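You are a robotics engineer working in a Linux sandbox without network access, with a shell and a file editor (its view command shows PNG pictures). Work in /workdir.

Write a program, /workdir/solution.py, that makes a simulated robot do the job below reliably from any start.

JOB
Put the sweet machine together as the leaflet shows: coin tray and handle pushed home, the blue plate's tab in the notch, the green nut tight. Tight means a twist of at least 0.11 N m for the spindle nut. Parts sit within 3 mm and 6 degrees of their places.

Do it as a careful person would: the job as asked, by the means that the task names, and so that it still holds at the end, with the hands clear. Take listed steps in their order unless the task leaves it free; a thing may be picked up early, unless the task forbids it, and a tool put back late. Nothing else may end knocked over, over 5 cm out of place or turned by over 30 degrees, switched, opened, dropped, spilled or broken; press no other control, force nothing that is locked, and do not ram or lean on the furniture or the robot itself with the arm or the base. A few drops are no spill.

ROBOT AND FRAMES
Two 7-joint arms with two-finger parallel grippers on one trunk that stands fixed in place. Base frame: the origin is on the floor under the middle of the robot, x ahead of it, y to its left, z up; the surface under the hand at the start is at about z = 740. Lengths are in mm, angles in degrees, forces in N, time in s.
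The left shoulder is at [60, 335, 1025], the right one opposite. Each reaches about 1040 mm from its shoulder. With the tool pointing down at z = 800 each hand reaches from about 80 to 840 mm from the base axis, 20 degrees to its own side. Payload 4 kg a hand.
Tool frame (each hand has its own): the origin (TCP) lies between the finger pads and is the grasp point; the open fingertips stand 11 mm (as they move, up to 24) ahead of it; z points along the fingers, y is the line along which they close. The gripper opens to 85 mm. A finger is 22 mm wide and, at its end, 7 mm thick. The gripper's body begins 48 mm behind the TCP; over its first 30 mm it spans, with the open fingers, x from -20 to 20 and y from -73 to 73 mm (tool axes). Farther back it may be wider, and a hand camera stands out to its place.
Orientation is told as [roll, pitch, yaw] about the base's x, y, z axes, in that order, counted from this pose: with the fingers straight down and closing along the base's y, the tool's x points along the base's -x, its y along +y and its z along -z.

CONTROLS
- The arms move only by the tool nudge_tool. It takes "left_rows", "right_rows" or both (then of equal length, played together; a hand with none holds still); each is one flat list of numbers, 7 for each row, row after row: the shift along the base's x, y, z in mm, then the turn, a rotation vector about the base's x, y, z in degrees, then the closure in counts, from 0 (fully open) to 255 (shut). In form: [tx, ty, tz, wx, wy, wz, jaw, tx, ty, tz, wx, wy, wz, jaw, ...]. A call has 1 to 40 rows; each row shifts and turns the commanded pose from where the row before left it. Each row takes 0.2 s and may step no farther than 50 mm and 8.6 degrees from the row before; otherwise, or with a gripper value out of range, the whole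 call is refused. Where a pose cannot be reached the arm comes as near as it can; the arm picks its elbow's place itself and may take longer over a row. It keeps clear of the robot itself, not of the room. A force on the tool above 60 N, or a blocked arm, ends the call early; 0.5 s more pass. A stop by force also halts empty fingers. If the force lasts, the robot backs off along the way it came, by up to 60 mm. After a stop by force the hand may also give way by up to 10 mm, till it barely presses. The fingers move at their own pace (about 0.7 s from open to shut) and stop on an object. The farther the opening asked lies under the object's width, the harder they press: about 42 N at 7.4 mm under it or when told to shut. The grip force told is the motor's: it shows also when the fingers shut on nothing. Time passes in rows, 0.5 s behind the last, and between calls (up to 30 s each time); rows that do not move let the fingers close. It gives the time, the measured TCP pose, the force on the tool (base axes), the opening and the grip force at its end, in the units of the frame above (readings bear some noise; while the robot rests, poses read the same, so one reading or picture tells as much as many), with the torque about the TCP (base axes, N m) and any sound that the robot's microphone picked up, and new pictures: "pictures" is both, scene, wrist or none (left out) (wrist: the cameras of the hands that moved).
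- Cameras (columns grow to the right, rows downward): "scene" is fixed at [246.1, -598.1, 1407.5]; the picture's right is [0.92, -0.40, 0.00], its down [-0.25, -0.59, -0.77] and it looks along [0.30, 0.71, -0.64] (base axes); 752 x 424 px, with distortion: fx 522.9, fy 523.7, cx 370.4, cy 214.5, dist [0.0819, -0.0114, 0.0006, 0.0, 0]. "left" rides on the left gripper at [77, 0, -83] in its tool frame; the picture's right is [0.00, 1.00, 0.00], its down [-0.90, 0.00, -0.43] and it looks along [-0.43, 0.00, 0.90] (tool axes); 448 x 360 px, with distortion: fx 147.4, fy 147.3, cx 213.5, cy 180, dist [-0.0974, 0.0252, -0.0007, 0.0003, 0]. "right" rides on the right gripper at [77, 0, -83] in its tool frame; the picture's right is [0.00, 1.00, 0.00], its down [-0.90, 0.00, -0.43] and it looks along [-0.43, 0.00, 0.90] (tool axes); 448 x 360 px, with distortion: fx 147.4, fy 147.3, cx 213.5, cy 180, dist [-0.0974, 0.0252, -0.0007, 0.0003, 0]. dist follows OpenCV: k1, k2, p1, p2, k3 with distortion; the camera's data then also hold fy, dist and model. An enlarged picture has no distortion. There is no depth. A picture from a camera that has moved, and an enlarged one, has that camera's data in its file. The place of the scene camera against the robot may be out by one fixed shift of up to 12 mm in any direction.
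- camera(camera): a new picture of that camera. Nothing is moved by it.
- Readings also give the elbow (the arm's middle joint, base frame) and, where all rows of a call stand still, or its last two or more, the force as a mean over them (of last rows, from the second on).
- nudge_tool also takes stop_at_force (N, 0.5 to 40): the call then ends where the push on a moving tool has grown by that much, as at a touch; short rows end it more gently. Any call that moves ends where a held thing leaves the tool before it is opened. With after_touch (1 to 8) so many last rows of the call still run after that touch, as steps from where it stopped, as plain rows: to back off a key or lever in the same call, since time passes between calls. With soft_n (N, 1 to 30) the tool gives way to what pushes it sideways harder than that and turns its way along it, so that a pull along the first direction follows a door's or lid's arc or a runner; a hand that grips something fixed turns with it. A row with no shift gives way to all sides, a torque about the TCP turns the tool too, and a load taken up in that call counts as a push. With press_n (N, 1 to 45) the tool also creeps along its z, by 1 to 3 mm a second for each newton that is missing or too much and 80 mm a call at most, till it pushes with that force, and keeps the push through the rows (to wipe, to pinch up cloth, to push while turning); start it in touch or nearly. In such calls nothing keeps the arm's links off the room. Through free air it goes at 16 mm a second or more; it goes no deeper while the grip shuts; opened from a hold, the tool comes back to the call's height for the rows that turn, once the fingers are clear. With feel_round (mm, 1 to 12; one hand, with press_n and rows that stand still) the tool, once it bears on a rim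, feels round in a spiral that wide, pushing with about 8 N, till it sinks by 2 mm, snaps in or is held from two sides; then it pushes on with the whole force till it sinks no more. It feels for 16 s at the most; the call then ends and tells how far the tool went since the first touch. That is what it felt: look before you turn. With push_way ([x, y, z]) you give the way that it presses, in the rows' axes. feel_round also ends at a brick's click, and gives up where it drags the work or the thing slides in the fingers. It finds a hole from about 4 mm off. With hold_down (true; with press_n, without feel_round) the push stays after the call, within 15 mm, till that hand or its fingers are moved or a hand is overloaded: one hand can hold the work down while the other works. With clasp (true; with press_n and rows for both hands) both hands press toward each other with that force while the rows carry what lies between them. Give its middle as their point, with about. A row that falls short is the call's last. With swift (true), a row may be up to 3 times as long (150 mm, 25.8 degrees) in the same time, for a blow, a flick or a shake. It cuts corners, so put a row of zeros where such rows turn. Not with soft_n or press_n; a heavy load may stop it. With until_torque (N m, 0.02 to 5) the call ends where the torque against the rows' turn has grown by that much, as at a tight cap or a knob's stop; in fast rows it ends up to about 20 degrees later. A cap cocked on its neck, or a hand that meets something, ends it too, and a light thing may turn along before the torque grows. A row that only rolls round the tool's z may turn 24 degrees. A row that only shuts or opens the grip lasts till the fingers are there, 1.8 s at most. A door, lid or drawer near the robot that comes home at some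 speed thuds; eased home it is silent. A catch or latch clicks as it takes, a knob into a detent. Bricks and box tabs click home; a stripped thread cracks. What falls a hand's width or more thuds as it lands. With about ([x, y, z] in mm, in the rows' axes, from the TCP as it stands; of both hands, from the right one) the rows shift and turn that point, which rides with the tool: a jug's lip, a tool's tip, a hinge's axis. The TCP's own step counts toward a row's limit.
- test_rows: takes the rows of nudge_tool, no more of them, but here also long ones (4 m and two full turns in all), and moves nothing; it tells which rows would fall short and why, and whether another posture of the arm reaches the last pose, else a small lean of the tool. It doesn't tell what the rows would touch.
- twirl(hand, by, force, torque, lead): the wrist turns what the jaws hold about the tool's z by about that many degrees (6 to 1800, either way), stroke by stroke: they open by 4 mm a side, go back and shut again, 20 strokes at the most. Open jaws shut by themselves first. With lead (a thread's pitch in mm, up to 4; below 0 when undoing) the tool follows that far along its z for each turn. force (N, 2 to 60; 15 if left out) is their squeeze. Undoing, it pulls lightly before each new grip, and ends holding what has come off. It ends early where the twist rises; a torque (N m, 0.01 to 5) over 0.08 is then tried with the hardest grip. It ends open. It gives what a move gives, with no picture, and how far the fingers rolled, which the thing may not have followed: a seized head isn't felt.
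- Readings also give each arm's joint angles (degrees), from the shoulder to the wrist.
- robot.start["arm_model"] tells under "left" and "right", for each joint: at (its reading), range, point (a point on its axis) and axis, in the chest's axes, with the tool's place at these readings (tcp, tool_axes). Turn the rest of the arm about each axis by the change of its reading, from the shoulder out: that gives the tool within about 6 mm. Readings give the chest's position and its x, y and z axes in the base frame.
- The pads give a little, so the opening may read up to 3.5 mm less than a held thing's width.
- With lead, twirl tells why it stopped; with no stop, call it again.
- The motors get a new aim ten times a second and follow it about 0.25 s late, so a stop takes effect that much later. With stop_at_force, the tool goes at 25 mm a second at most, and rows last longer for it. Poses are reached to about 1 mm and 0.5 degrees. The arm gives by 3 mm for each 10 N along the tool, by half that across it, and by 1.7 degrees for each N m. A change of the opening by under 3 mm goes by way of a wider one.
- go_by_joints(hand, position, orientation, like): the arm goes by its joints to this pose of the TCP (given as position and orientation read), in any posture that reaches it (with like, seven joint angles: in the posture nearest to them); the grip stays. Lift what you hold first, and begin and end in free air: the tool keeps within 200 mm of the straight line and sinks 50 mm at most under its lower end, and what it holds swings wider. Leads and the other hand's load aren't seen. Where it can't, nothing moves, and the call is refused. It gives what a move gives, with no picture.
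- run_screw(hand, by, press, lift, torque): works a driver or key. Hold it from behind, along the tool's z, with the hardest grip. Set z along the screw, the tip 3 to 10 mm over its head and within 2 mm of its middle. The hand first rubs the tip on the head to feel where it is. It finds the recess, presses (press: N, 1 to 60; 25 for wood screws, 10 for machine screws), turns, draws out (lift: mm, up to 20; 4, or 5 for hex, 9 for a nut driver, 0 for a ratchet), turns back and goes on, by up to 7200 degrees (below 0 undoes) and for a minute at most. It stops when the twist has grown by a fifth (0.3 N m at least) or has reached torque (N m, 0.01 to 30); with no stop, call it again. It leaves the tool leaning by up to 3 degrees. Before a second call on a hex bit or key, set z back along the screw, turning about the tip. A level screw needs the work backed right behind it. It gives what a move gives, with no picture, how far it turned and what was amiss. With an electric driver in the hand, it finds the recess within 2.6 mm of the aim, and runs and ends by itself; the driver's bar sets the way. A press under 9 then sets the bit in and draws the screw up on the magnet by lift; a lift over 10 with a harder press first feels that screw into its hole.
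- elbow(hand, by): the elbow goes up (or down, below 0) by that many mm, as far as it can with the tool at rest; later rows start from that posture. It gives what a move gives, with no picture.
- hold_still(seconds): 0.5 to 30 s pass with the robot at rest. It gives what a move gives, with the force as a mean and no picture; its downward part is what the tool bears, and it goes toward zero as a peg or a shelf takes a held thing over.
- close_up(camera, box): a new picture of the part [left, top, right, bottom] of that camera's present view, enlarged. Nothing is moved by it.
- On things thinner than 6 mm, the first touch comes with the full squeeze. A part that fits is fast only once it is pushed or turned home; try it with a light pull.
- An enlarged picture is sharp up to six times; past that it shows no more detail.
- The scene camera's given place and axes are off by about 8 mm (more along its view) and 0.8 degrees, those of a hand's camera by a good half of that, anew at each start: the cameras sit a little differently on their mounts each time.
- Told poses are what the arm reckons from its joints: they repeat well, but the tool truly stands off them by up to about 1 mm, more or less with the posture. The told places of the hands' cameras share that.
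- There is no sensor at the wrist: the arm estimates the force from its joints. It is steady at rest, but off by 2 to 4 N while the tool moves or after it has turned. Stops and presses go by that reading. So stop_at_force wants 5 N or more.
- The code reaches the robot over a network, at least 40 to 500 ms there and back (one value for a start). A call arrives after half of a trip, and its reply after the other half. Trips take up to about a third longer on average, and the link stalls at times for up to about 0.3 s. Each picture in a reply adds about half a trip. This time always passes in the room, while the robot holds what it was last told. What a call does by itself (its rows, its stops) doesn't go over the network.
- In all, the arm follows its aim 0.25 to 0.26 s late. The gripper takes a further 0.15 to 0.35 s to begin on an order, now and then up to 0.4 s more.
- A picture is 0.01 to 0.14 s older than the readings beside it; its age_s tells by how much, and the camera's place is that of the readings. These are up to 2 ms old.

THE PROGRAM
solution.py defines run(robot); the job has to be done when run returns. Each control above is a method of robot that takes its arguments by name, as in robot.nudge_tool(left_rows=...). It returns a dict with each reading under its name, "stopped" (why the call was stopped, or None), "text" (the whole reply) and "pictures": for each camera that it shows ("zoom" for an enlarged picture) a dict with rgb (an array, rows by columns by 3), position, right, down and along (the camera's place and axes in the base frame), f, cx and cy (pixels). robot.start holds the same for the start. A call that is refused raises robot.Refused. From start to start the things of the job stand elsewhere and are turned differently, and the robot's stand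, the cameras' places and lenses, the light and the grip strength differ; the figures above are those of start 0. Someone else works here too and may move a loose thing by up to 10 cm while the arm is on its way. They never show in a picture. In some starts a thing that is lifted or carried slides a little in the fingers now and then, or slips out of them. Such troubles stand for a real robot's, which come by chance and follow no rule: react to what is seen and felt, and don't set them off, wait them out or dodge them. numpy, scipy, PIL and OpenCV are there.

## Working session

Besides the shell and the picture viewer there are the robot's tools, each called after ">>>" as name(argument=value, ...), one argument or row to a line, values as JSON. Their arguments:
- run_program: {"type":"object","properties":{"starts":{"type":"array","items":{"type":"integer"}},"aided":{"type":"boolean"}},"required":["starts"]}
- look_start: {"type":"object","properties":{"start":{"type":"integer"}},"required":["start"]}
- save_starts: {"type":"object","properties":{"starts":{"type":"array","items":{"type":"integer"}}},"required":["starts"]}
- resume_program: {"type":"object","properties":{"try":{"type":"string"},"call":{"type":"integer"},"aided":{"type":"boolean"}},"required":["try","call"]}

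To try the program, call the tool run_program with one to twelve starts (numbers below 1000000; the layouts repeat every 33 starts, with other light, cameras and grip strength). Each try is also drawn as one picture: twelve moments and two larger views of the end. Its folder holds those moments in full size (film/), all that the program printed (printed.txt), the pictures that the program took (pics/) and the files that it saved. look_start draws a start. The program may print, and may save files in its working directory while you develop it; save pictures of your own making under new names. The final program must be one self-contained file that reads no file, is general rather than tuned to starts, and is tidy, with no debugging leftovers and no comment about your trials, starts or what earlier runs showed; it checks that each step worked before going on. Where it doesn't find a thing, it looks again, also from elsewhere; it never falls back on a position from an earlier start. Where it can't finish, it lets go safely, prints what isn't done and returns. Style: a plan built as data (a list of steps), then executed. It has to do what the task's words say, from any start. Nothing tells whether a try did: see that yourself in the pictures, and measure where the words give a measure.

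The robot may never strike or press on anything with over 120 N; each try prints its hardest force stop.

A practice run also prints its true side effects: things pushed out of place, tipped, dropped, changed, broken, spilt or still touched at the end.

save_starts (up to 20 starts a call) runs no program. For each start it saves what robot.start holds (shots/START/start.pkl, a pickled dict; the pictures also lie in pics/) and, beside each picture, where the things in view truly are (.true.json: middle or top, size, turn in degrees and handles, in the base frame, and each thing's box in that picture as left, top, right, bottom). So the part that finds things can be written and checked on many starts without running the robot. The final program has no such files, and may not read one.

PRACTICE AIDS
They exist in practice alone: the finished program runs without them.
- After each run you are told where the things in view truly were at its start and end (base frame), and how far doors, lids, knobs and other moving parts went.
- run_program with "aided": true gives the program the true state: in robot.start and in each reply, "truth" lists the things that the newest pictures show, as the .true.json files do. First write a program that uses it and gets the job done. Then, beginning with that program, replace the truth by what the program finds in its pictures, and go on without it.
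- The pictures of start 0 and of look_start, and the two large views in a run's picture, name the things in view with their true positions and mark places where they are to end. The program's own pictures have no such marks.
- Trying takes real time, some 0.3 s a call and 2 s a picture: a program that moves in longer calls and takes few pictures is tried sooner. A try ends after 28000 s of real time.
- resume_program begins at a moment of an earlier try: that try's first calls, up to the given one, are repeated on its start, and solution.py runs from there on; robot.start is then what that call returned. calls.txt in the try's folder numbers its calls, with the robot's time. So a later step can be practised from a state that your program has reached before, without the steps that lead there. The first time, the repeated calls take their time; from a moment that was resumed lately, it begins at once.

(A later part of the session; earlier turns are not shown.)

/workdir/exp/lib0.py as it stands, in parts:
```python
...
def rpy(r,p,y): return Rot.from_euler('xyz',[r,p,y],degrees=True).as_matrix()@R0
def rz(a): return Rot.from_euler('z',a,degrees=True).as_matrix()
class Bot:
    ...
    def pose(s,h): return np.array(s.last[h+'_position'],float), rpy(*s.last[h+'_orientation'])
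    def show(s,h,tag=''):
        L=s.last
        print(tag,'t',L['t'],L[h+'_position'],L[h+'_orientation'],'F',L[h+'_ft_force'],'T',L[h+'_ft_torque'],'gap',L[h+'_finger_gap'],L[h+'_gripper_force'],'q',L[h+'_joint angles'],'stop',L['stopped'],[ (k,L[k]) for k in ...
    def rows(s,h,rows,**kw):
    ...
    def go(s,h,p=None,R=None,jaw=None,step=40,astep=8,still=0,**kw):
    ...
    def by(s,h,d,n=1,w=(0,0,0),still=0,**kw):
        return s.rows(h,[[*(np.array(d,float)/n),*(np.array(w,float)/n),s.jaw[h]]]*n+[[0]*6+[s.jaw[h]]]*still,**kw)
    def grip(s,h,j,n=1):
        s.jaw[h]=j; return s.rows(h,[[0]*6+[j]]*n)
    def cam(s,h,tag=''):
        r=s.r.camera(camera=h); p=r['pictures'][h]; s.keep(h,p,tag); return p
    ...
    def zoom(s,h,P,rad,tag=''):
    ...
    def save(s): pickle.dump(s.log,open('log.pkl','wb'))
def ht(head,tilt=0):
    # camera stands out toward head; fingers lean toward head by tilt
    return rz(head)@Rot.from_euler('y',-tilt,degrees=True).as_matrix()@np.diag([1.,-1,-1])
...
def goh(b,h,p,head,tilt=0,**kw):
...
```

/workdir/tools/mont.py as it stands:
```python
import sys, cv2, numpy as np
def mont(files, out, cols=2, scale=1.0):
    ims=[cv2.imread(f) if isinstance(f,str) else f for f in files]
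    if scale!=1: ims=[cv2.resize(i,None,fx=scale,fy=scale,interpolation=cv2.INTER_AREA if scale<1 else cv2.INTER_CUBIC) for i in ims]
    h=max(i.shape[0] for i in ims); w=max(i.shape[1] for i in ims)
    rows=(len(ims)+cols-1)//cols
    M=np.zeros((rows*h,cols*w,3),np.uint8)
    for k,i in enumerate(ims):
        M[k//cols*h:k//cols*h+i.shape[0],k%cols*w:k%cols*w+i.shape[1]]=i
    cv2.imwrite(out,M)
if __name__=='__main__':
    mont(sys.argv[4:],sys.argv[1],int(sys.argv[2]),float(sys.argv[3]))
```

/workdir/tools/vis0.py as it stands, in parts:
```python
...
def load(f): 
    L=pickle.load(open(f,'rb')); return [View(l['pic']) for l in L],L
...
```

View /workdir/tmp/b.png

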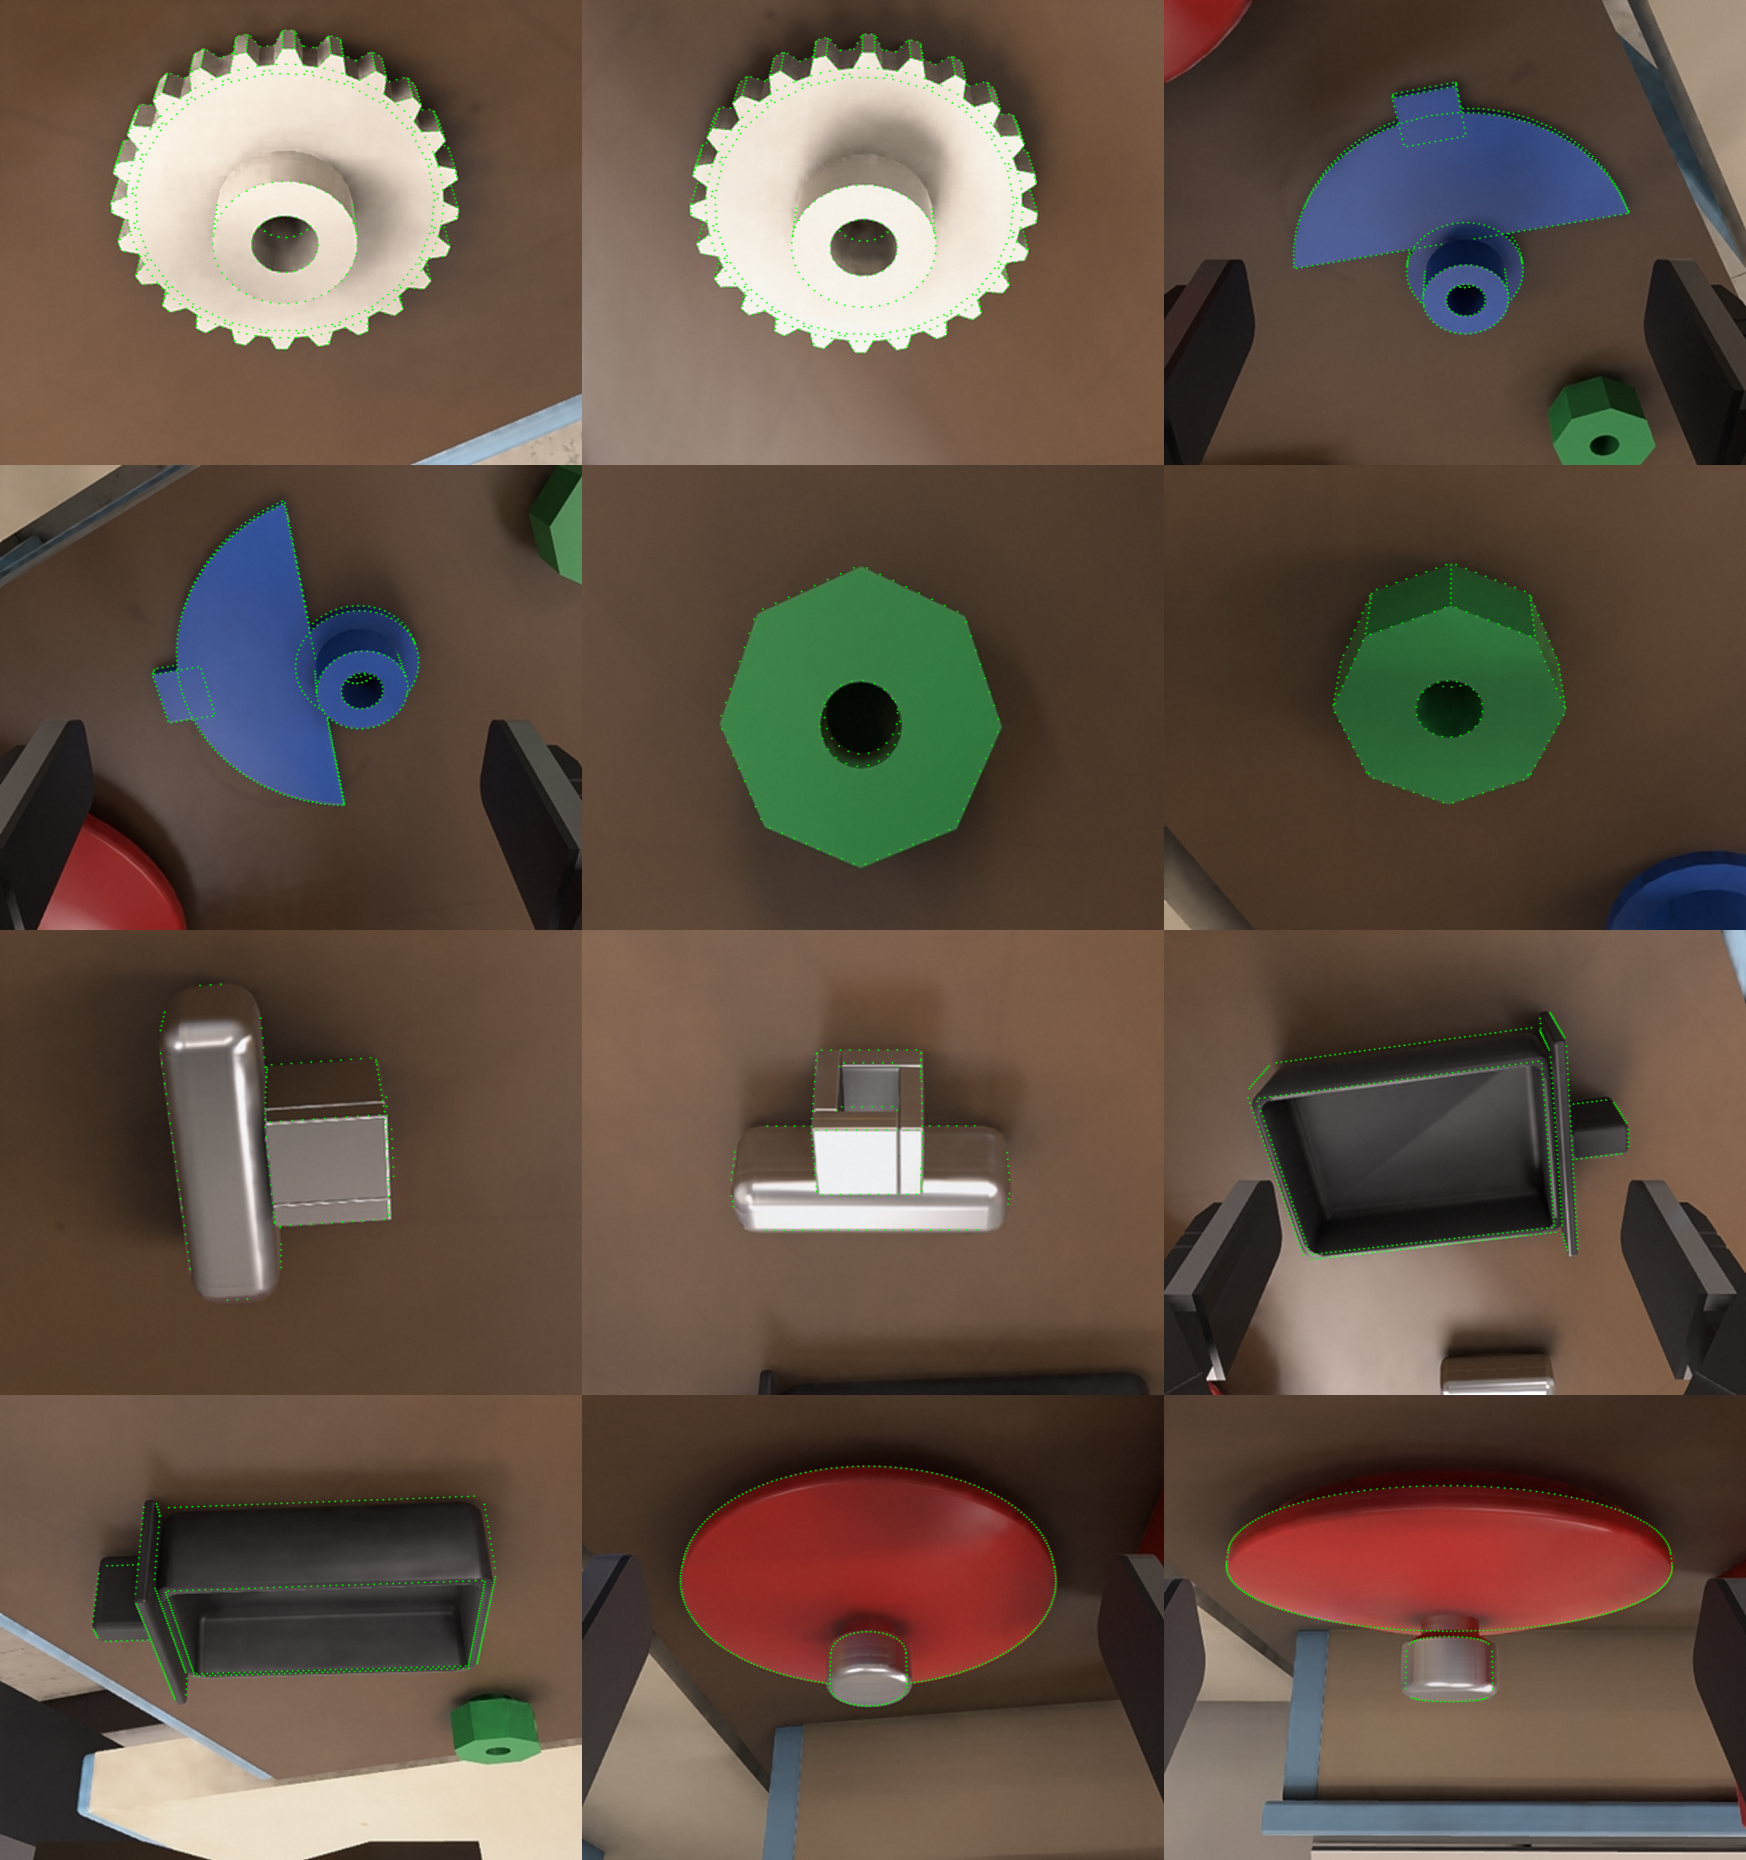

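View /workdir/tmp/a.png

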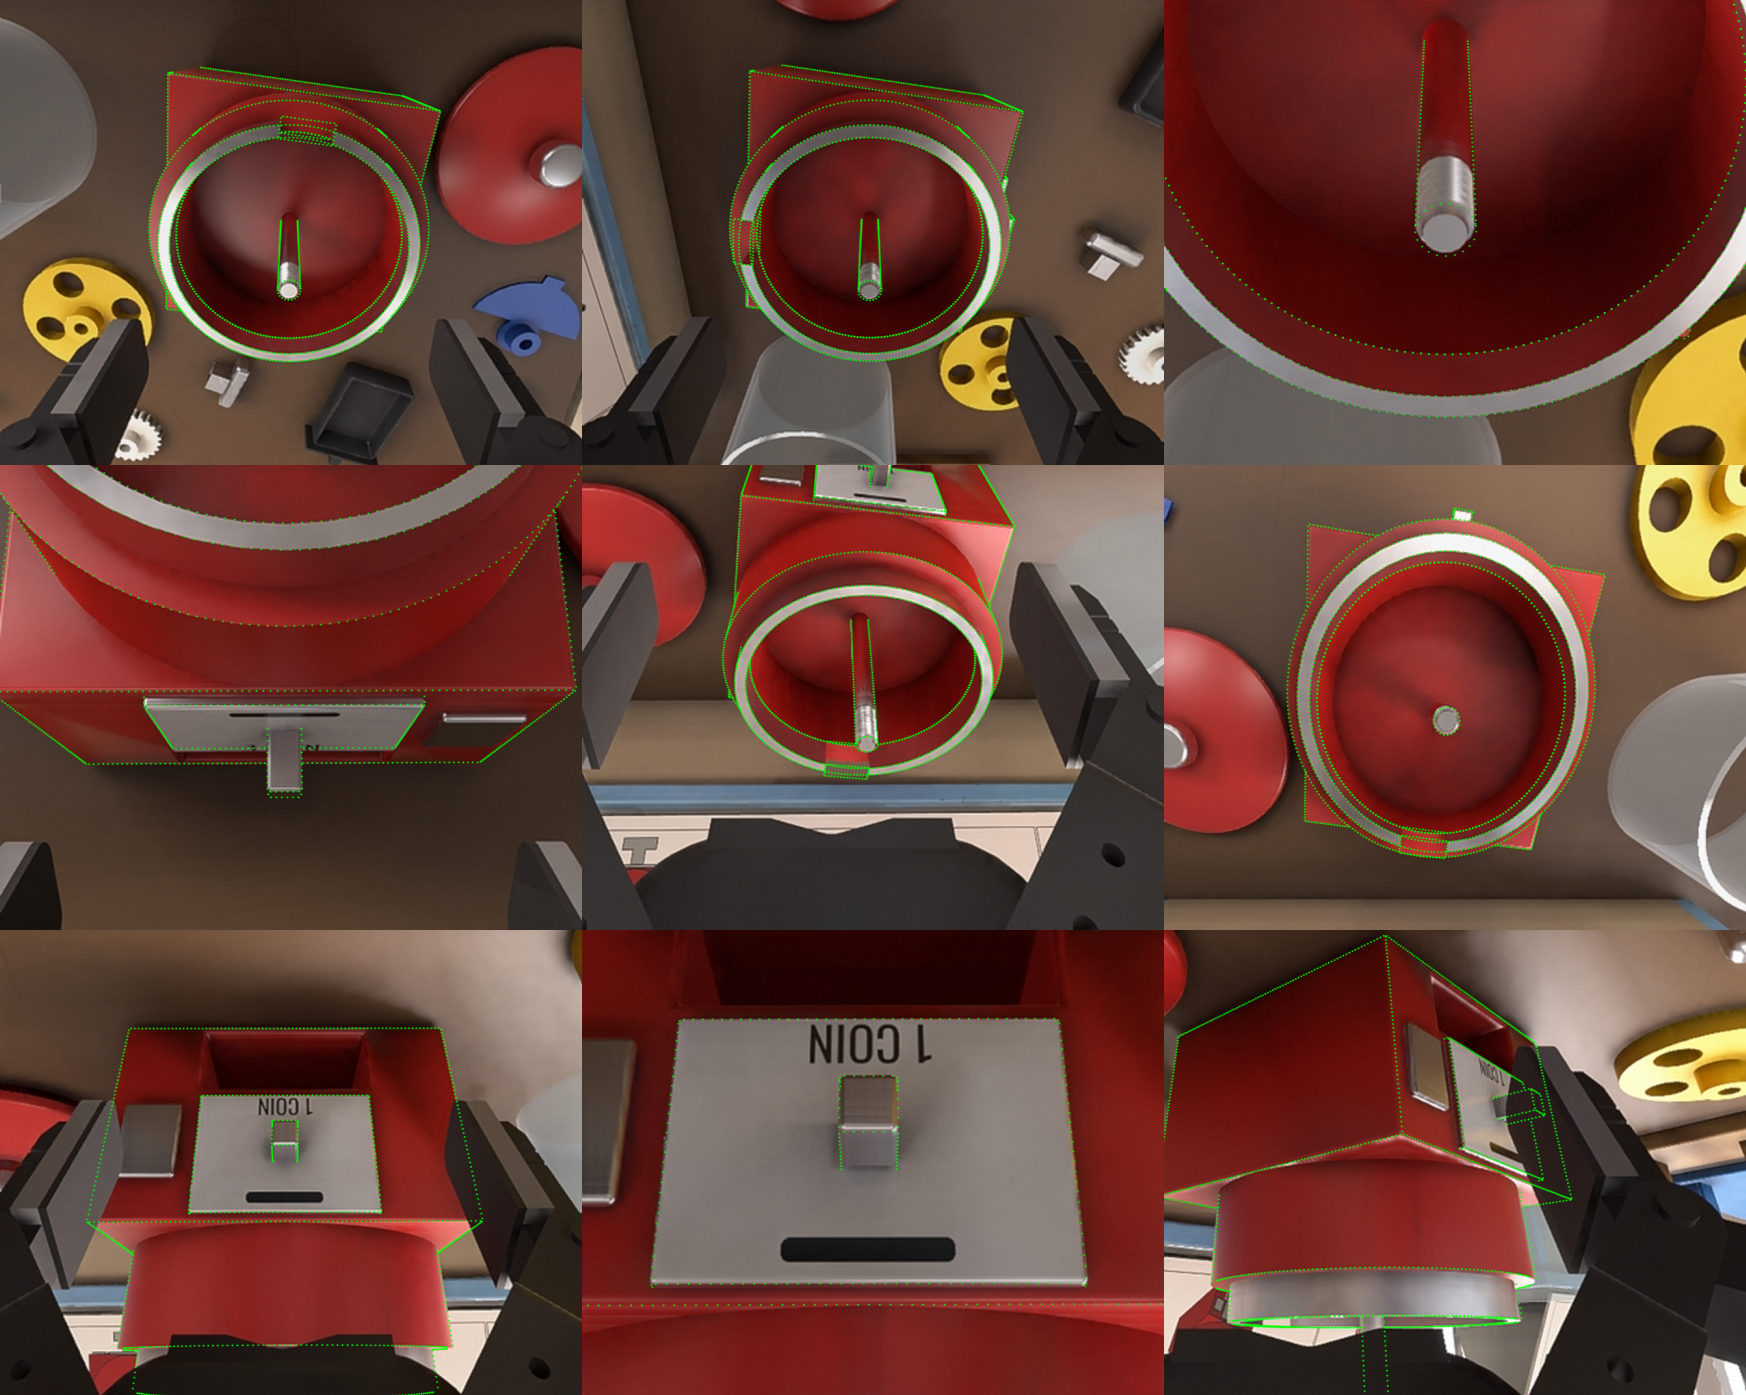

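```bash
cd /workdir; sed -i "s/if not k.startswith(('left_','right_','chest'))/if not k.startswith(('left_','right_','chest','right joints','left joints'))/" exp/lib0.py; cat > exp/e3.py <<'EOF'
def run(robot):
    b=Bot(robot); t0=time.time()
    h='right'
    b.go('left',[350,420,1100])
    goh(b,h,[617,-18.4,930],0); b.show(h,'at')
    for i in range(3): b.by(h,[0,0,0],n=2); b.show(h,'still')
    for d in([.3,0,0],[.3,0,0],[0,.3,0],[0,.3,0],[-.6,0,0],[0,-.6,0],[0,0,.3]): b.by(h,d,still=2); b.show(h,str(d))
    b.go(h,[617.15,-18.4,930],ht(0),jaw=170,still=3); b.show(h)
    b.go(h,[617.15,-18.4,875],ht(0),still=3); b.show(h)
    b.grip(h,255); b.show(h,'grip')
    b.by(h,[0,0,0],n=3); b.show(h,'grip')
    b.by(h,[0,0,12],n=4,still=3); b.show(h,'lift'); b.zoom('scene',[617,-18,810],100); print(b.r.camera(camera='scene')['truth'][0])
    b.by(h,[0,0,15],n=4,still=3); b.show(h,'lift')
    b.by(h,[0,0,0],w=[0,0,90],n=15,still=3); b.show(h,'turn'); print(b.r.camera(camera='scene')['truth'][0])
    b.by(h,[0,0,-27],n=8,still=3); b.show(h,'down')
    for i in range(6): b.by(h,[-1,0,0],n=1,still=3); b.show(h,'drag')
    b.grip(h,150); b.show(h,'open'); b.by(h,[0,0,60],n=3)
    b.save(); print(time.time()-t0)
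EOF
cat exp/lib0.py exp/e3.py > solution.py
```

```text
(no output)
```

>>> run_program(
  starts=[0],
  aided=true,
)

```text
start 0: the program ran to its end; ended at 48 s after 31 calls; force stops 0; side effects: none; picture: runs/005_start0/film.png
truly, at the start (base frame, mm): sweet machine base middle [608.0, -18.0, 813.0], turned -98.0 degrees; coin tray middle [410.0, -74.0, 753.0], turned -112.0 degrees; wing handle middle [452.0, 34.0, 748.0], turned -26.0 degrees; drive gear middle [385.0, 124.0, 749.0], turned -126.0 degrees; pocket wheel middle [512.0, 133.0, 751.0], turned -75.0 degrees; cover plate middle [510.0, -204.0, 747.0], turned -109.0 degrees; sweet machine globe middle [656.0, 162.0, 790.0], turned -91.0 degrees; sweet machine lid middle [636.0, -172.0, 761.0], turned -178.0 degrees; spindle nut middle [427.0, -208.0, 748.0], turned -76.0 degrees; square post middle [540.0, 280.0, 841.0], turned -90.0 degrees; square post middle [620.0, 280.0, 841.0], turned -90.0 degrees; brass thumb nut middle [435.0, 250.0, 748.0], turned 90.0 degrees; brass thumb nut middle [400.0, 310.0, 748.0], turned 90.0 degrees; post block middle [580.0, 280.0, 754.0], turned -90.0 degrees; small soy sauce bottle middle [585.0, -360.0, 801.0], turned 3.0 degrees; peg hook middle [467.0, 451.0, 769.0], turned -90.0 degrees
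truly, at the end (base frame, mm): sweet machine base middle [612.0, -28.0, 813.0], turned -32.0 degrees; coin tray middle [410.0, -74.0, 753.0], turned -112.0 degrees; wing handle middle [452.0, 34.0, 748.0], turned -26.0 degrees; drive gear middle [385.0, 124.0, 749.0], turned -126.0 degrees; pocket wheel middle [512.0, 133.0, 751.0], turned -75.0 degrees; cover plate middle [510.0, -204.0, 747.0], turned -109.0 degrees; sweet machine globe middle [656.0, 162.0, 790.0], turned -91.0 degrees; sweet machine lid middle [636.0, -172.0, 761.0], turned -178.0 degrees; spindle nut middle [427.0, -208.0, 748.0], turned -76.0 degrees; sweet machine leaflet middle [849.0, -16.0, 953.0], turned -90.0 degrees; square post middle [620.0, 280.0, 841.0], turned -90.0 degrees; square post middle [540.0, 280.0, 841.0], turned -90.0 degrees; post block middle [580.0, 280.0, 754.0], turned -90.0 degrees; peg hook middle [467.0, 451.0, 769.0], turned -90.0 degrees; brass thumb nut middle [400.0, 310.0, 748.0], turned 90.0 degrees; brass thumb nut middle [435.0, 250.0, 748.0], turned 90.0 degrees
.1 [617.8, -18.9, 875.0] [0.1, -0.1, 179.6] F [-4.3, 3.2, -2.2] T [-0.06, -0.81, -0.05] gap 8.8 41.9 q [25.5, 53.9, -9.0, 53.1, 7.6, 73.5, -33.5] stop None []
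grip t 26.3 [617.8, -19.0, 875.0] [0.0, -0.1, 179.6] F [-4.2, 2.9, -2.4] T [-0.06, -0.91, 0.0] gap 8.8 42.3 q [25.5, 53.9, -9.0, 53.1, 7.6, 73.5, -33.4] stop None []
lift t 28.2 [616.1, -19.5, 875.4] [0.3, -0.7, 179.6] F [-4.6, 3.1, -19.1] T [-0.01, -0.82, -0.08] gap 8.8 41.7 q [25.6, 54.2, -9.0, 52.4, 7.5, 74.6, -33.4] stop None []
{'name': 'sweet machine base', 'centre': [606.0, -18.0, 813.0], 'size': [124.0, 142.0, 145.0], 'yaw': -98.0, 'tilt': 0, 'foot_top_z': [740.0, 886.0]}
lift t 30.3 [613.6, -20.3, 875.6] [0.8, -1.8, 179.5] F [-3.6, 2.8, -17.2] T [0.09, -0.8, -0.12] gap 8.8 41.6 q [25.0, 55.0, -10.9, 51.0, 8.9, 76.6, -34.1] stop None []
turn t 34.5 [613.9, -19.7, 879.1] [-1.4, -0.6, -90.0] F [-3.2, 2.2, -17.8] T [0.09, -0.56, -0.13] gap 8.8 40.9 q [18.9, 56.8, -28.1, 50.8, 23.4, 78.4, 49.1] stop None []
{'name': 'sweet machine base', 'centre': [608.0, -29.0, 815.0], 'size': [124.0, 142.0, 145.0], 'yaw': -33.0, 'tilt': 2, 'foot_top_z': [740.0, 890.0]}
down t 37.3 [616.4, -20.0, 877.5] [0.0, -0.2, -90.2] F [-8.9, -3.7, -2.3] T [0.12, -0.4, -0.05] gap 8.8 41.7 q [18.7, 56.0, -27.7, 52.8, 23.6, 75.8, 48.6] stop None []
drag t 38.6 [616.4, -20.0, 877.4] [0.0, -0.2, -90.2] F [-9.2, -3.6, -2.8] T [0.07, -0.47, -0.08] gap 8.8 41.9 q [18.7, 56.0, -27.7, 52.8, 23.6, 75.8, 48.6] stop None []
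drag t 40.0 [616.3, -20.1, 877.4] [0.1, -0.2, -90.2] F [-7.4, -2.2, -3.9] T [-0.04, -0.61, -0.05] gap 8.8 41.6 q [18.7, 56.0, -27.6, 53.0, 23.6, 75.6, 48.5] stop None []
drag t 41.3 [616.3, -20.1, 877.4] [0.1, -0.2, -90.3] F [-5.3, -2.1, -4.4] T [0.0, -0.57, -0.05] gap 8.8 42.0 q [18.8, 55.9, -27.6, 53.0, 23.6, 75.6, 48.4] stop None []
drag t 42.6 [616.2, -20.1, 877.4] [0.3, -0.2, -90.3] F [-2.9, -0.3, -5.0] T [-0.09, -0.59, -0.03] gap 8.8 41.2 q [18.7, 55.8, -27.6, 53.4, 23.7, 75.3, 48.3] stop None []
drag t 44.0 [616.2, -20.1, 877.4] [0.4, -0.2, -90.4] F [-1.2, -0.5, -5.1] T [-0.06, -0.58, 0.01] gap 8.8 41.6 q [18.7, 55.7, -27.6, 53.6, 23.7, 75.1, 48.2] stop None []
drag t 45.3 [616.1, -20.1, 877.4] [0.5, -0.1, -90.4] F [2.0, 1.5, -5.9] T [-0.1, -0.5, -0.04] gap 8.8 41.9 q [18.6, 55.6, -27.6, 53.9, 23.7, 74.8, 48.1] stop None []
open t 46.9 [616.4, -20.0, 878.0] [0.5, -0.1, -90.4] F [-0.4, 3.1, -1.7] T [-0.12, -0.23, -0.12] gap 35.5 0.0 q [18.6, 55.6, -27.6, 53.7, 23.6, 74.9, 48.2] stop None []
25.616339206695557
```

```bash
cd /workdir; sed 's/ q \[.*stop//' runs/005_start0/printed.txt | head -20
```

```text
at t 10.1 [616.3, -18.1, 929.8] [0.0, 0.0, -179.9] F [-3.2, 2.7, -1.4] T [-0.06, -0.73, -0.14] gap 85.2 0.1 None []
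still t 11.0 [616.3, -18.2, 929.8] [0.0, 0.0, -179.9] F [-3.2, 3.3, -1.3] T [-0.13, -0.74, -0.15] gap 85.2 0.0 None []
still t 12.0 [616.3, -18.1, 929.7] [0.0, 0.0, -179.9] F [-2.7, 3.8, -1.2] T [-0.22, -0.67, -0.17] gap 85.2 0.0 None []
still t 12.9 [616.3, -18.1, 929.8] [0.0, 0.0, -179.9] F [-2.6, 4.1, -0.8] T [-0.25, -0.66, -0.18] gap 85.2 0.0 None []
[0.3, 0, 0] t 14.0 [616.3, -18.1, 929.8] [0.0, 0.0, -179.9] F [-2.9, 4.2, -0.4] T [-0.26, -0.69, -0.17] gap 85.2 0.1 None []
[0.3, 0, 0] t 15.2 [616.7, -18.1, 929.6] [0.0, 0.0, -179.9] F [-3.0, 3.3, -0.4] T [-0.06, -0.7, -0.19] gap 85.2 0.0 None []
[0, 0.3, 0] t 16.3 [616.8, -18.1, 929.6] [0.0, 0.0, -179.9] F [-3.1, 2.8, -0.6] T [-0.02, -0.73, -0.19] gap 85.2 0.0 None []
[0, 0.3, 0] t 17.5 [617.3, -17.2, 929.3] [0.1, -0.1, -179.9] F [-2.9, 2.8, -1.8] T [0.01, -0.71, -0.18] gap 85.2 0.0 None []
[-0.6, 0, 0] t 18.6 [617.3, -17.2, 929.5] [0.0, 0.0, -179.9] F [-3.1, 3.1, -2.5] T [-0.07, -0.72, -0.16] gap 85.2 0.1 None []
[0, -0.6, 0] t 19.8 [616.7, -18.2, 929.2] [0.0, 0.0, -179.9] F [-3.0, 4.5, -2.8] T [-0.26, -0.69, -0.15] gap 85.2 0.0 None []
[0, 0, 0.3] t 20.9 [616.7, -18.2, 929.1] [0.0, 0.0, -179.9] F [-3.2, 4.5, -2.8] T [-0.26, -0.71, -0.14] gap 85.2 0.0 None []
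 t 22.2 [616.6, -18.2, 930.5] [0.0, 0.0, -179.9] F [-4.5, 3.1, -3.0] T [-0.09, -0.91, -0.18] gap 28.8 0.1 None []
 t 23.8 [617.9, -18.7, 875.0] [0.0, 0.0, -179.9] F [-4.5, 3.3, -2.3] T [-0.08, -0.93, -0.08] gap 28.8 0.2 None []
grip t 25.1 [617.8, -18.9, 875.0] [0.1, -0.1, 179.6] F [-4.3, 3.2, -2.2] T [-0.06, -0.81, -0.05] gap 8.8 41.9 None []
grip t 26.3 [617.8, -19.0, 875.0] [0.0, -0.1, 179.6] F [-4.2, 2.9, -2.4] T [-0.06, -0.91, 0.0] gap 8.8 42.3 None []
lift t 28.2 [616.1, -19.5, 875.4] [0.3, -0.7, 179.6] F [-4.6, 3.1, -19.1] T [-0.01, -0.82, -0.08] gap 8.8 41.7 None []
{'name': 'sweet machine base', 'centre': [606.0, -18.0, 813.0], 'size': [124.0, 142.0, 145.0], 'yaw': -98.0, 'tilt': 0, 'foot_top_z': [740.0, 886.0]}
lift t 30.3 [613.6, -20.3, 875.6] [0.8, -1.8, 179.5] F [-3.6, 2.8, -17.2] T [0.09, -0.8, -0.12] gap 8.8 41.6 None []
turn t 34.5 [613.9, -19.7, 879.1] [-1.4, -0.6, -90.0] F [-3.2, 2.2, -17.8] T [0.09, -0.56, -0.13] gap 8.8 40.9 None []
{'name': 'sweet machine base', 'centre': [608.0, -29.0, 815.0], 'size': [124.0, 142.0, 145.0], 'yaw': -33.0, 'tilt': 2, 'foot_top_z': [740.0, 890.0]}
```

```bash
cd /workdir; cat >> exp/lib0.py <<'EOF'
def fine(b,h,p,R=None,n=2):
    for i in range(n): b.go(h,p,R,still=2)
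def at(o,yaw,q): return np.array([o[0],o[1],740.])+rz(yaw)@np.array(q,float)
def tr(b,*names):
    for t in b.r.camera(camera='scene')['truth']:
        if t['name'].split()[-1] in names and 'brass' not in t['name']: print('   TRUE',t['name'],t['centre'],t['yaw'],t['tilt'],t['foot_top_z'])
EOF
cat > exp/e4.py <<'EOF'
def run(robot):
    b=Bot(robot); t0=time.time()
    h='right'
    b.go('left',[350,420,1100])
    t1=time.time(); b.last=robot.go_by_joints(hand=h,position=[450,-100,1000],orientation=[0,0,180],like=[30,25,0,75,0,80,-30]); b.show(h,'joints'); print(time.time()-t1)
    H=(451.72,34.19); hy=-25.93; T=(410.23,-74.16); ty=-111.84; B=(617.15,-18.4); by=-97.66
    b.jaw[h]=70
    goh(b,h,at(H,hy,[0,-7.5,60]),hy+90); fine(b,h,at(H,hy,[0,-7.5,24]),ht(hy+90)); b.grip(h,255); b.show(h,'grip handle')
    b.by(h,[0,0,60],n=3); goh(b,h,[345,20,800],0); b.by(h,[0,0,-45],n=9,stop_at_force=6); b.show(h,'put'); b.grip(h,70); b.by(h,[0,0,80],n=3); tr(b,'handle')
    b.jaw[h]=160
    goh(b,h,at(T,ty,[0,-58.3,80]),ty+90,38); fine(b,h,at(T,ty,[0,-58.3,27.7]),ht(ty+90,38)); b.show(h,'at tray'); b.grip(h,255); b.show(h,'grip tray')
    b.by(h,[0,0,60],n=3,still=2); b.show(h,'lift'); b.cam(h)
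    goh(b,h,at(B,by,[0,-62-112,80]),by+90,38); fine(b,h,at(B,by,[0,-62-112,27.7+7]),ht(by+90,38)); b.show(h,'front'); b.cam(h); b.zoom('scene',[530,-10,780],80); tr(b,'tray')
    d=rz(by)@[0,1,0]
    b.by(h,d*70,n=14,stop_at_force=8); b.show(h,'in')
    for i in range(14):
        b.by(h,d*2,still=2); b.show(h,'push')
    tr(b,'tray','base'); b.zoom('scene',[530,-10,780],80); b.cam(h)
    b.save(); print(time.time()-t0)
EOF
cat exp/lib0.py exp/e4.py > solution.py
```

```text
(no output)
```

>>> run_program(
  starts=[0],
  aided=true,
)

```text
start 0: the program ran to its end; ended at 62 s after 42 calls; force stops 0; side effects: sweets drawer is still touched; sweets handle is still touched; picture: runs/006_start0/film.png
truly, at the start (base frame, mm): sweet machine base middle [608.0, -18.0, 813.0], turned -98.0 degrees; coin tray middle [410.0, -74.0, 753.0], turned -112.0 degrees; wing handle middle [452.0, 34.0, 748.0], turned -26.0 degrees; drive gear middle [385.0, 124.0, 749.0], turned -126.0 degrees; pocket wheel middle [512.0, 133.0, 751.0], turned -75.0 degrees; cover plate middle [510.0, -204.0, 747.0], turned -109.0 degrees; sweet machine globe middle [656.0, 162.0, 790.0], turned -91.0 degrees; sweet machine lid middle [636.0, -172.0, 761.0], turned -178.0 degrees; spindle nut middle [427.0, -208.0, 748.0], turned -76.0 degrees; square post middle [540.0, 280.0, 841.0], turned -90.0 degrees; square post middle [620.0, 280.0, 841.0], turned -90.0 degrees; brass thumb nut middle [435.0, 250.0, 748.0], turned 90.0 degrees; brass thumb nut middle [400.0, 310.0, 748.0], turned 90.0 degrees; post block middle [580.0, 280.0, 754.0], turned -90.0 degrees; small soy sauce bottle middle [585.0, -360.0, 801.0], turned 3.0 degrees; peg hook middle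 [467.0, 451.0, 769.0], turned -90.0 degrees
truly, at the end (base frame, mm): sweet machine base middle [635.0, -17.0, 813.0], turned -94.0 degrees; coin tray middle [536.0, -9.0, 760.0], turned -101.0 degrees; wing handle middle [471.0, 34.0, 748.0], turned -21.0 degrees; drive gear middle [385.0, 124.0, 749.0], turned -126.0 degrees; pocket wheel middle [512.0, 133.0, 751.0], turned -75.0 degrees; cover plate middle [510.0, -204.0, 747.0], turned -109.0 degrees; sweet machine globe middle [656.0, 162.0, 790.0], turned -91.0 degrees; sweet machine lid middle [636.0, -172.0, 761.0], turned -178.0 degrees; spindle nut middle [427.0, -208.0, 748.0], turned -76.0 degrees; brass thumb nut middle [435.0, 250.0, 748.0], turned 90.0 degrees; square post middle [540.0, 280.0, 841.0], turned -90.0 degrees; post block middle [580.0, 280.0, 754.0], turned -90.0 degrees; square post middle [620.0, 280.0, 841.0], turned -90.0 degrees; brass thumb nut middle [400.0, 310.0, 748.0], turned 90.0 degrees; peg hook middle [467.0, 451.0, 769.0], turned -90.0 degrees; peg hook middle [467.0, 517.0, 769.0], turned -90.0 degrees
0, 4.2, 774.8] [0.3, 37.9, 172.3] F [-5.8, -1.3, -0.8] T [0.25, -0.35, 0.1] gap 10.0 41.9 q [83.0, 51.1, 34.3, 113.5, 52.9, 11.9, -121.9] stop None []
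push t 48.3 [457.1, 4.2, 774.8] [0.2, 37.8, 172.3] F [-8.9, -0.4, 0.5] T [0.19, -0.32, 0.0] gap 10.0 41.4 q [82.8, 51.1, 34.1, 113.4, 52.8, 12.0, -121.8] stop None []
push t 49.4 [457.4, 4.8, 774.8] [0.2, 37.7, 172.1] F [-11.8, -0.2, 1.1] T [0.16, -0.24, -0.12] gap 10.0 41.9 q [82.4, 50.9, 33.6, 113.2, 52.6, 12.4, -121.4] stop None []
push t 50.6 [459.4, 4.8, 774.7] [0.1, 37.6, 172.0] F [-10.7, 0.0, 0.4] T [0.23, -0.2, -0.14] gap 10.0 42.0 q [82.0, 50.8, 33.5, 113.0, 52.6, 12.3, -121.2] stop None []
push t 51.7 [461.0, 4.5, 774.8] [0.2, 37.6, 172.0] F [-10.7, -0.4, 0.2] T [0.19, -0.13, -0.23] gap 10.0 42.1 q [81.7, 50.9, 33.2, 112.8, 52.5, 12.6, -121.0] stop None []
push t 52.9 [462.1, 4.4, 774.6] [0.2, 37.5, 172.0] F [-13.8, 0.7, 1.4] T [0.04, -0.31, -0.31] gap 10.3 41.4 q [81.4, 50.8, 33.2, 112.7, 52.5, 12.6, -120.8] stop None []
push t 54.0 [464.4, 4.1, 774.7] [0.1, 37.5, 172.0] F [-13.8, 1.6, 2.1] T [-0.02, -0.28, -0.4] gap 10.3 41.3 q [81.0, 50.8, 33.1, 112.6, 52.5, 12.4, -120.5] stop None []
push t 55.1 [467.1, 3.5, 774.8] [0.1, 37.5, 172.0] F [-15.1, 0.5, 2.7] T [0.07, -0.4, -0.28] gap 10.3 42.1 q [80.7, 50.9, 33.1, 112.4, 52.6, 12.3, -120.3] stop None []
push t 56.3 [468.4, 3.2, 774.7] [0.2, 37.5, 172.0] F [-14.8, 0.1, 4.2] T [0.11, -0.19, -0.28] gap 10.3 41.5 q [80.5, 50.9, 33.0, 112.2, 52.6, 12.4, -120.2] stop None []
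push t 57.4 [471.0, 2.5, 774.7] [0.2, 37.6, 171.9] F [-13.1, -0.2, 2.5] T [0.13, -0.2, -0.3] gap 10.3 42.1 q [80.2, 51.0, 33.1, 112.1, 52.6, 12.3, -120.0] stop None []
push t 58.6 [473.0, 2.1, 774.7] [0.3, 37.7, 172.0] F [-12.5, 0.0, 2.5] T [0.04, -0.25, -0.3] gap 10.3 41.6 q [80.1, 51.1, 33.3, 112.0, 52.7, 12.1, -120.0] stop None []
push t 59.7 [474.6, 1.9, 774.8] [0.2, 37.6, 171.9] F [-12.4, -1.6, 1.8] T [0.31, -0.23, -0.18] gap 10.3 42.1 q [79.7, 51.1, 33.0, 111.8, 52.7, 12.2, -119.7] stop None []
push t 60.8 [476.8, 1.5, 774.4] [0.3, 37.7, 172.0] F [-13.5, -1.4, 2.7] T [0.19, -0.41, -0.26] gap 10.3 41.8 q [79.5, 51.2, 33.1, 111.6, 52.7, 12.2, -119.6] stop None []
push t 62.0 [478.3, 1.1, 774.5] [0.3, 37.7, 171.9] F [-13.5, -1.4, 3.5] T [0.22, -0.29, -0.32] gap 10.3 42.4 q [79.2, 51.2, 33.0, 111.5, 52.8, 12.1, -119.5] stop None []
   TRUE sweet machine base [635.0, -17.0, 813.0] -94.0 0 [740.0, 885.0]
   TRUE coin tray [536.0, -9.0, 760.0] -101.0 2 [746.0, 774.0]
41.94930934906006
```

```bash
cd /workdir; head -2 runs/006_start0/printed.txt;  sed 's/ q \[.*stop//' runs/006_start0/printed.txt | sed -n 3,14p; cat > tools/logm.py <<'EOF'
import pickle,sys,cv2
sys.path.insert(0,'tools')
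from mont import mont
L=pickle.load(open(sys.argv[1]+'/log.pkl','rb'))
mont([l['pic']['rgb'][...,::-1] if l['hand']!='scene' else l['pic']['rgb'][32:392,100:652,::-1] for l in L],'tmp/a.png',3,1)
EOF
python3 tools/logm.py runs/006_start0
```

```text
joints t 13.4 [449.4, -100.3, 999.7] [0.1, 0.0, -179.9] F [-4.4, 3.9, -0.9] T [-0.14, -0.82, -0.26] gap 85.2 0.0 q [23.0, 22.4, -10.8, 87.6, 4.5, 70.5, -34.4] stop None []
3.4829537868499756
grip handle t 20.9 [448.6, 27.4, 763.9] [0.1, 0.0, -115.8] F [-3.0, 3.2, -2.6] T [-0.09, -0.69, -0.12] gap 43.9 41.8 None []
put t 28.4 [344.5, 19.7, 764.1] [-0.2, -0.1, -180.0] F [-1.7, 0.7, 0.1] T [-0.05, -0.31, 0.11] gap 0.0 34.0ped in row 9 (right hand)', "the force on the tool changed by as much as was asked; the commanded pose now lies on the row's line, as far along as the tool got")]
   TRUE wing handle [452.0, 34.0, 748.0] -26.0 0 [740.0, 756.0]
at tray t 36.9 [355.9, -51.8, 767.6] [0.1, 38.1, 158.4] F [1.0, -2.0, 0.6] T [0.12, 0.27, 0.23] gap 31.6 0.0 None []
grip tray t 38.2 [355.9, -51.7, 767.6] [0.1, 38.1, 157.9] F [-0.6, -0.4, -0.3] T [-0.15, 0.06, 0.19] gap 10.0 41.7 None []
lift t 39.8 [355.4, -51.9, 827.5] [0.1, 38.1, 157.9] F [-1.0, -0.7, -1.3] T [-0.09, -0.13, 0.21] gap 10.0 42.5 None []
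front t 44.3 [444.2, 5.4, 775.1] [0.2, 37.9, 172.3] F [1.9, 1.3, 0.5] T [-0.29, 0.45, 0.0] gap 10.0 42.1 None []
   TRUE coin tray [503.0, -3.0, 761.0] -98.0 1 [748.0, 775.0]
in t 46.0 [456.9, 4.2, 774.9] [0.3, 38.0, 172.4] F [-3.7, -2.3, -1.2] T [0.3, -0.44, 0.24] gap 10.0 41.6ped in row 5 (right hand)', "the force on the tool changed by as much as was asked; the commanded pose now lies on the row's line, as far along as the tool got")]
push t 47.1 [457.0, 4.2, 774.8] [0.3, 37.9, 172.3] F [-5.8, -1.3, -0.8] T [0.25, -0.35, 0.1] gap 10.0 41.9 None []
push t 48.3 [457.1, 4.2, 774.8] [0.2, 37.8, 172.3] F [-8.9, -0.4, 0.5] T [0.19, -0.32, 0.0] gap 10.0 41.4 None []
push t 49.4 [457.4, 4.8, 774.8] [0.2, 37.7, 172.1] F [-11.8, -0.2, 1.1] T [0.16, -0.24, -0.12] gap 10.0 41.9 None []
```

View /workdir/tmp/a.png

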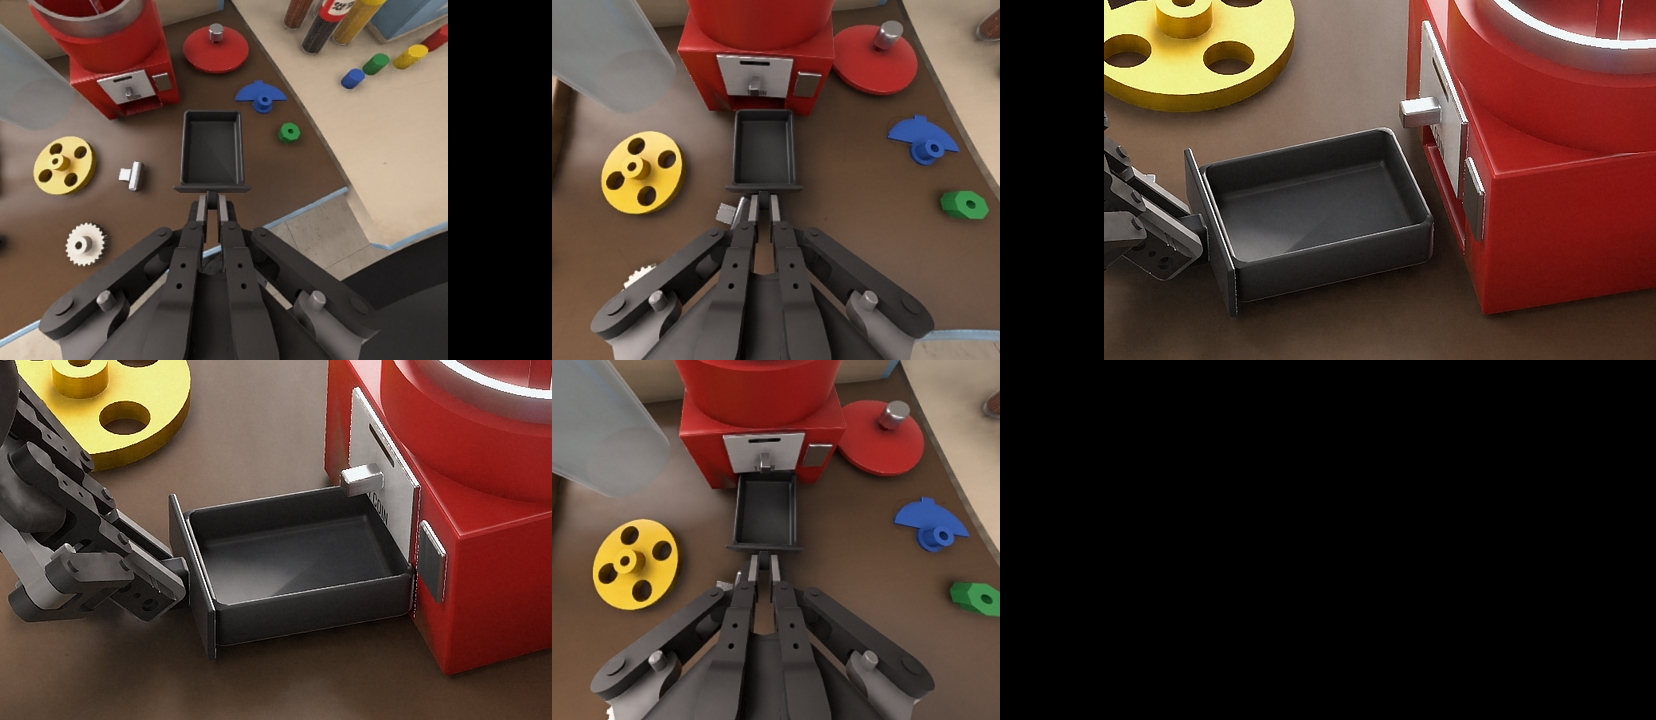

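```bash
cd /workdir; cat > exp/e5.py <<'EOF'
def run(robot):
    b=Bot(robot); t0=time.time()
    h='right'
    b.go('left',[350,420,1100])
    H=(451.72,34.19); hy=-25.93; T=(410.23,-74.16); ty=-111.84; B=(617.15,-18.4); by=-97.66
    b.go(h,[480,-5,900],rpy(0,0,-8)); b.go(h,[520,-5,780],rpy(0,-35,-8),still=3); b.show(h)
    b.zoom(h,at(B,by,[0,-62,17]),30);b.zoom(h,at(B,by,[25,-62,17]),20)
    b.go(h,[480,-5,900],rpy(0,0,-8))
    b.go(h,[380,-450,880],rpy(0,0,-8),still=2)
    for j in (0,60,125,190,225,255):
        b.grip(h,j); b.show(h); b.zoom(h,b.pose(h)[0],50)
    b.go(h,[420,-230,1050],rpy(0,0,-8),still=2)
    b.go(h,[420,-230,1050],rpy(-40,0,-25),still=2); b.show(h)
    for j in (255,0):
        b.grip(h,j); p,R=b.pose(h); b.zoom('scene',p+R@[0,0,-70],110); b.zoom('scene',p+R@[0,0,-10],40)
    b.go(h,None,b.pose(h)[1]@rz(90),still=2); b.show(h)
    for j in (0,125,255):
        b.grip(h,j); p,R=b.pose(h); b.zoom('scene',p+R@[0,0,-70],110)
    b.go(h,[420,-200,1000],rpy(0,0,-100),still=2)
    b.jaw[h]=70
    goh(b,h,at(H,hy,[0,-7.5,60]),hy+90); fine(b,h,at(H,hy,[0,-7.5,24]),ht(hy+90)); b.grip(h,255); b.show(h,'grip handle'); b.zoom(h,at(H,hy,[0,0,8]),25); b.zoom('scene',at(H,hy,[0,0,18]),40)
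    b.by(h,[0,0,10],n=3); b.show(h); b.zoom('scene',at(H,hy,[0,0,18]),40)
    b.by(h,[0,0,60],n=3); b.show(h)
    b.save(); print(time.time()-t0)
EOF
cat exp/lib0.py exp/e5.py > solution.py; cat runs/006_start0/calls.txt | head -12
```

```text
1 3.7 s nudge_tool
2 13.4 s go_by_joints
3 16.5 s nudge_tool
4 17.7 s nudge_tool
5 18.8 s nudge_tool
6 20.9 s nudge_tool
7 22.8 s nudge_tool
8 26.0 s nudge_tool
9 28.4 s nudge_tool
10 29.9 s nudge_tool
11 31.2 s nudge_tool
12 31.2 s camera
```

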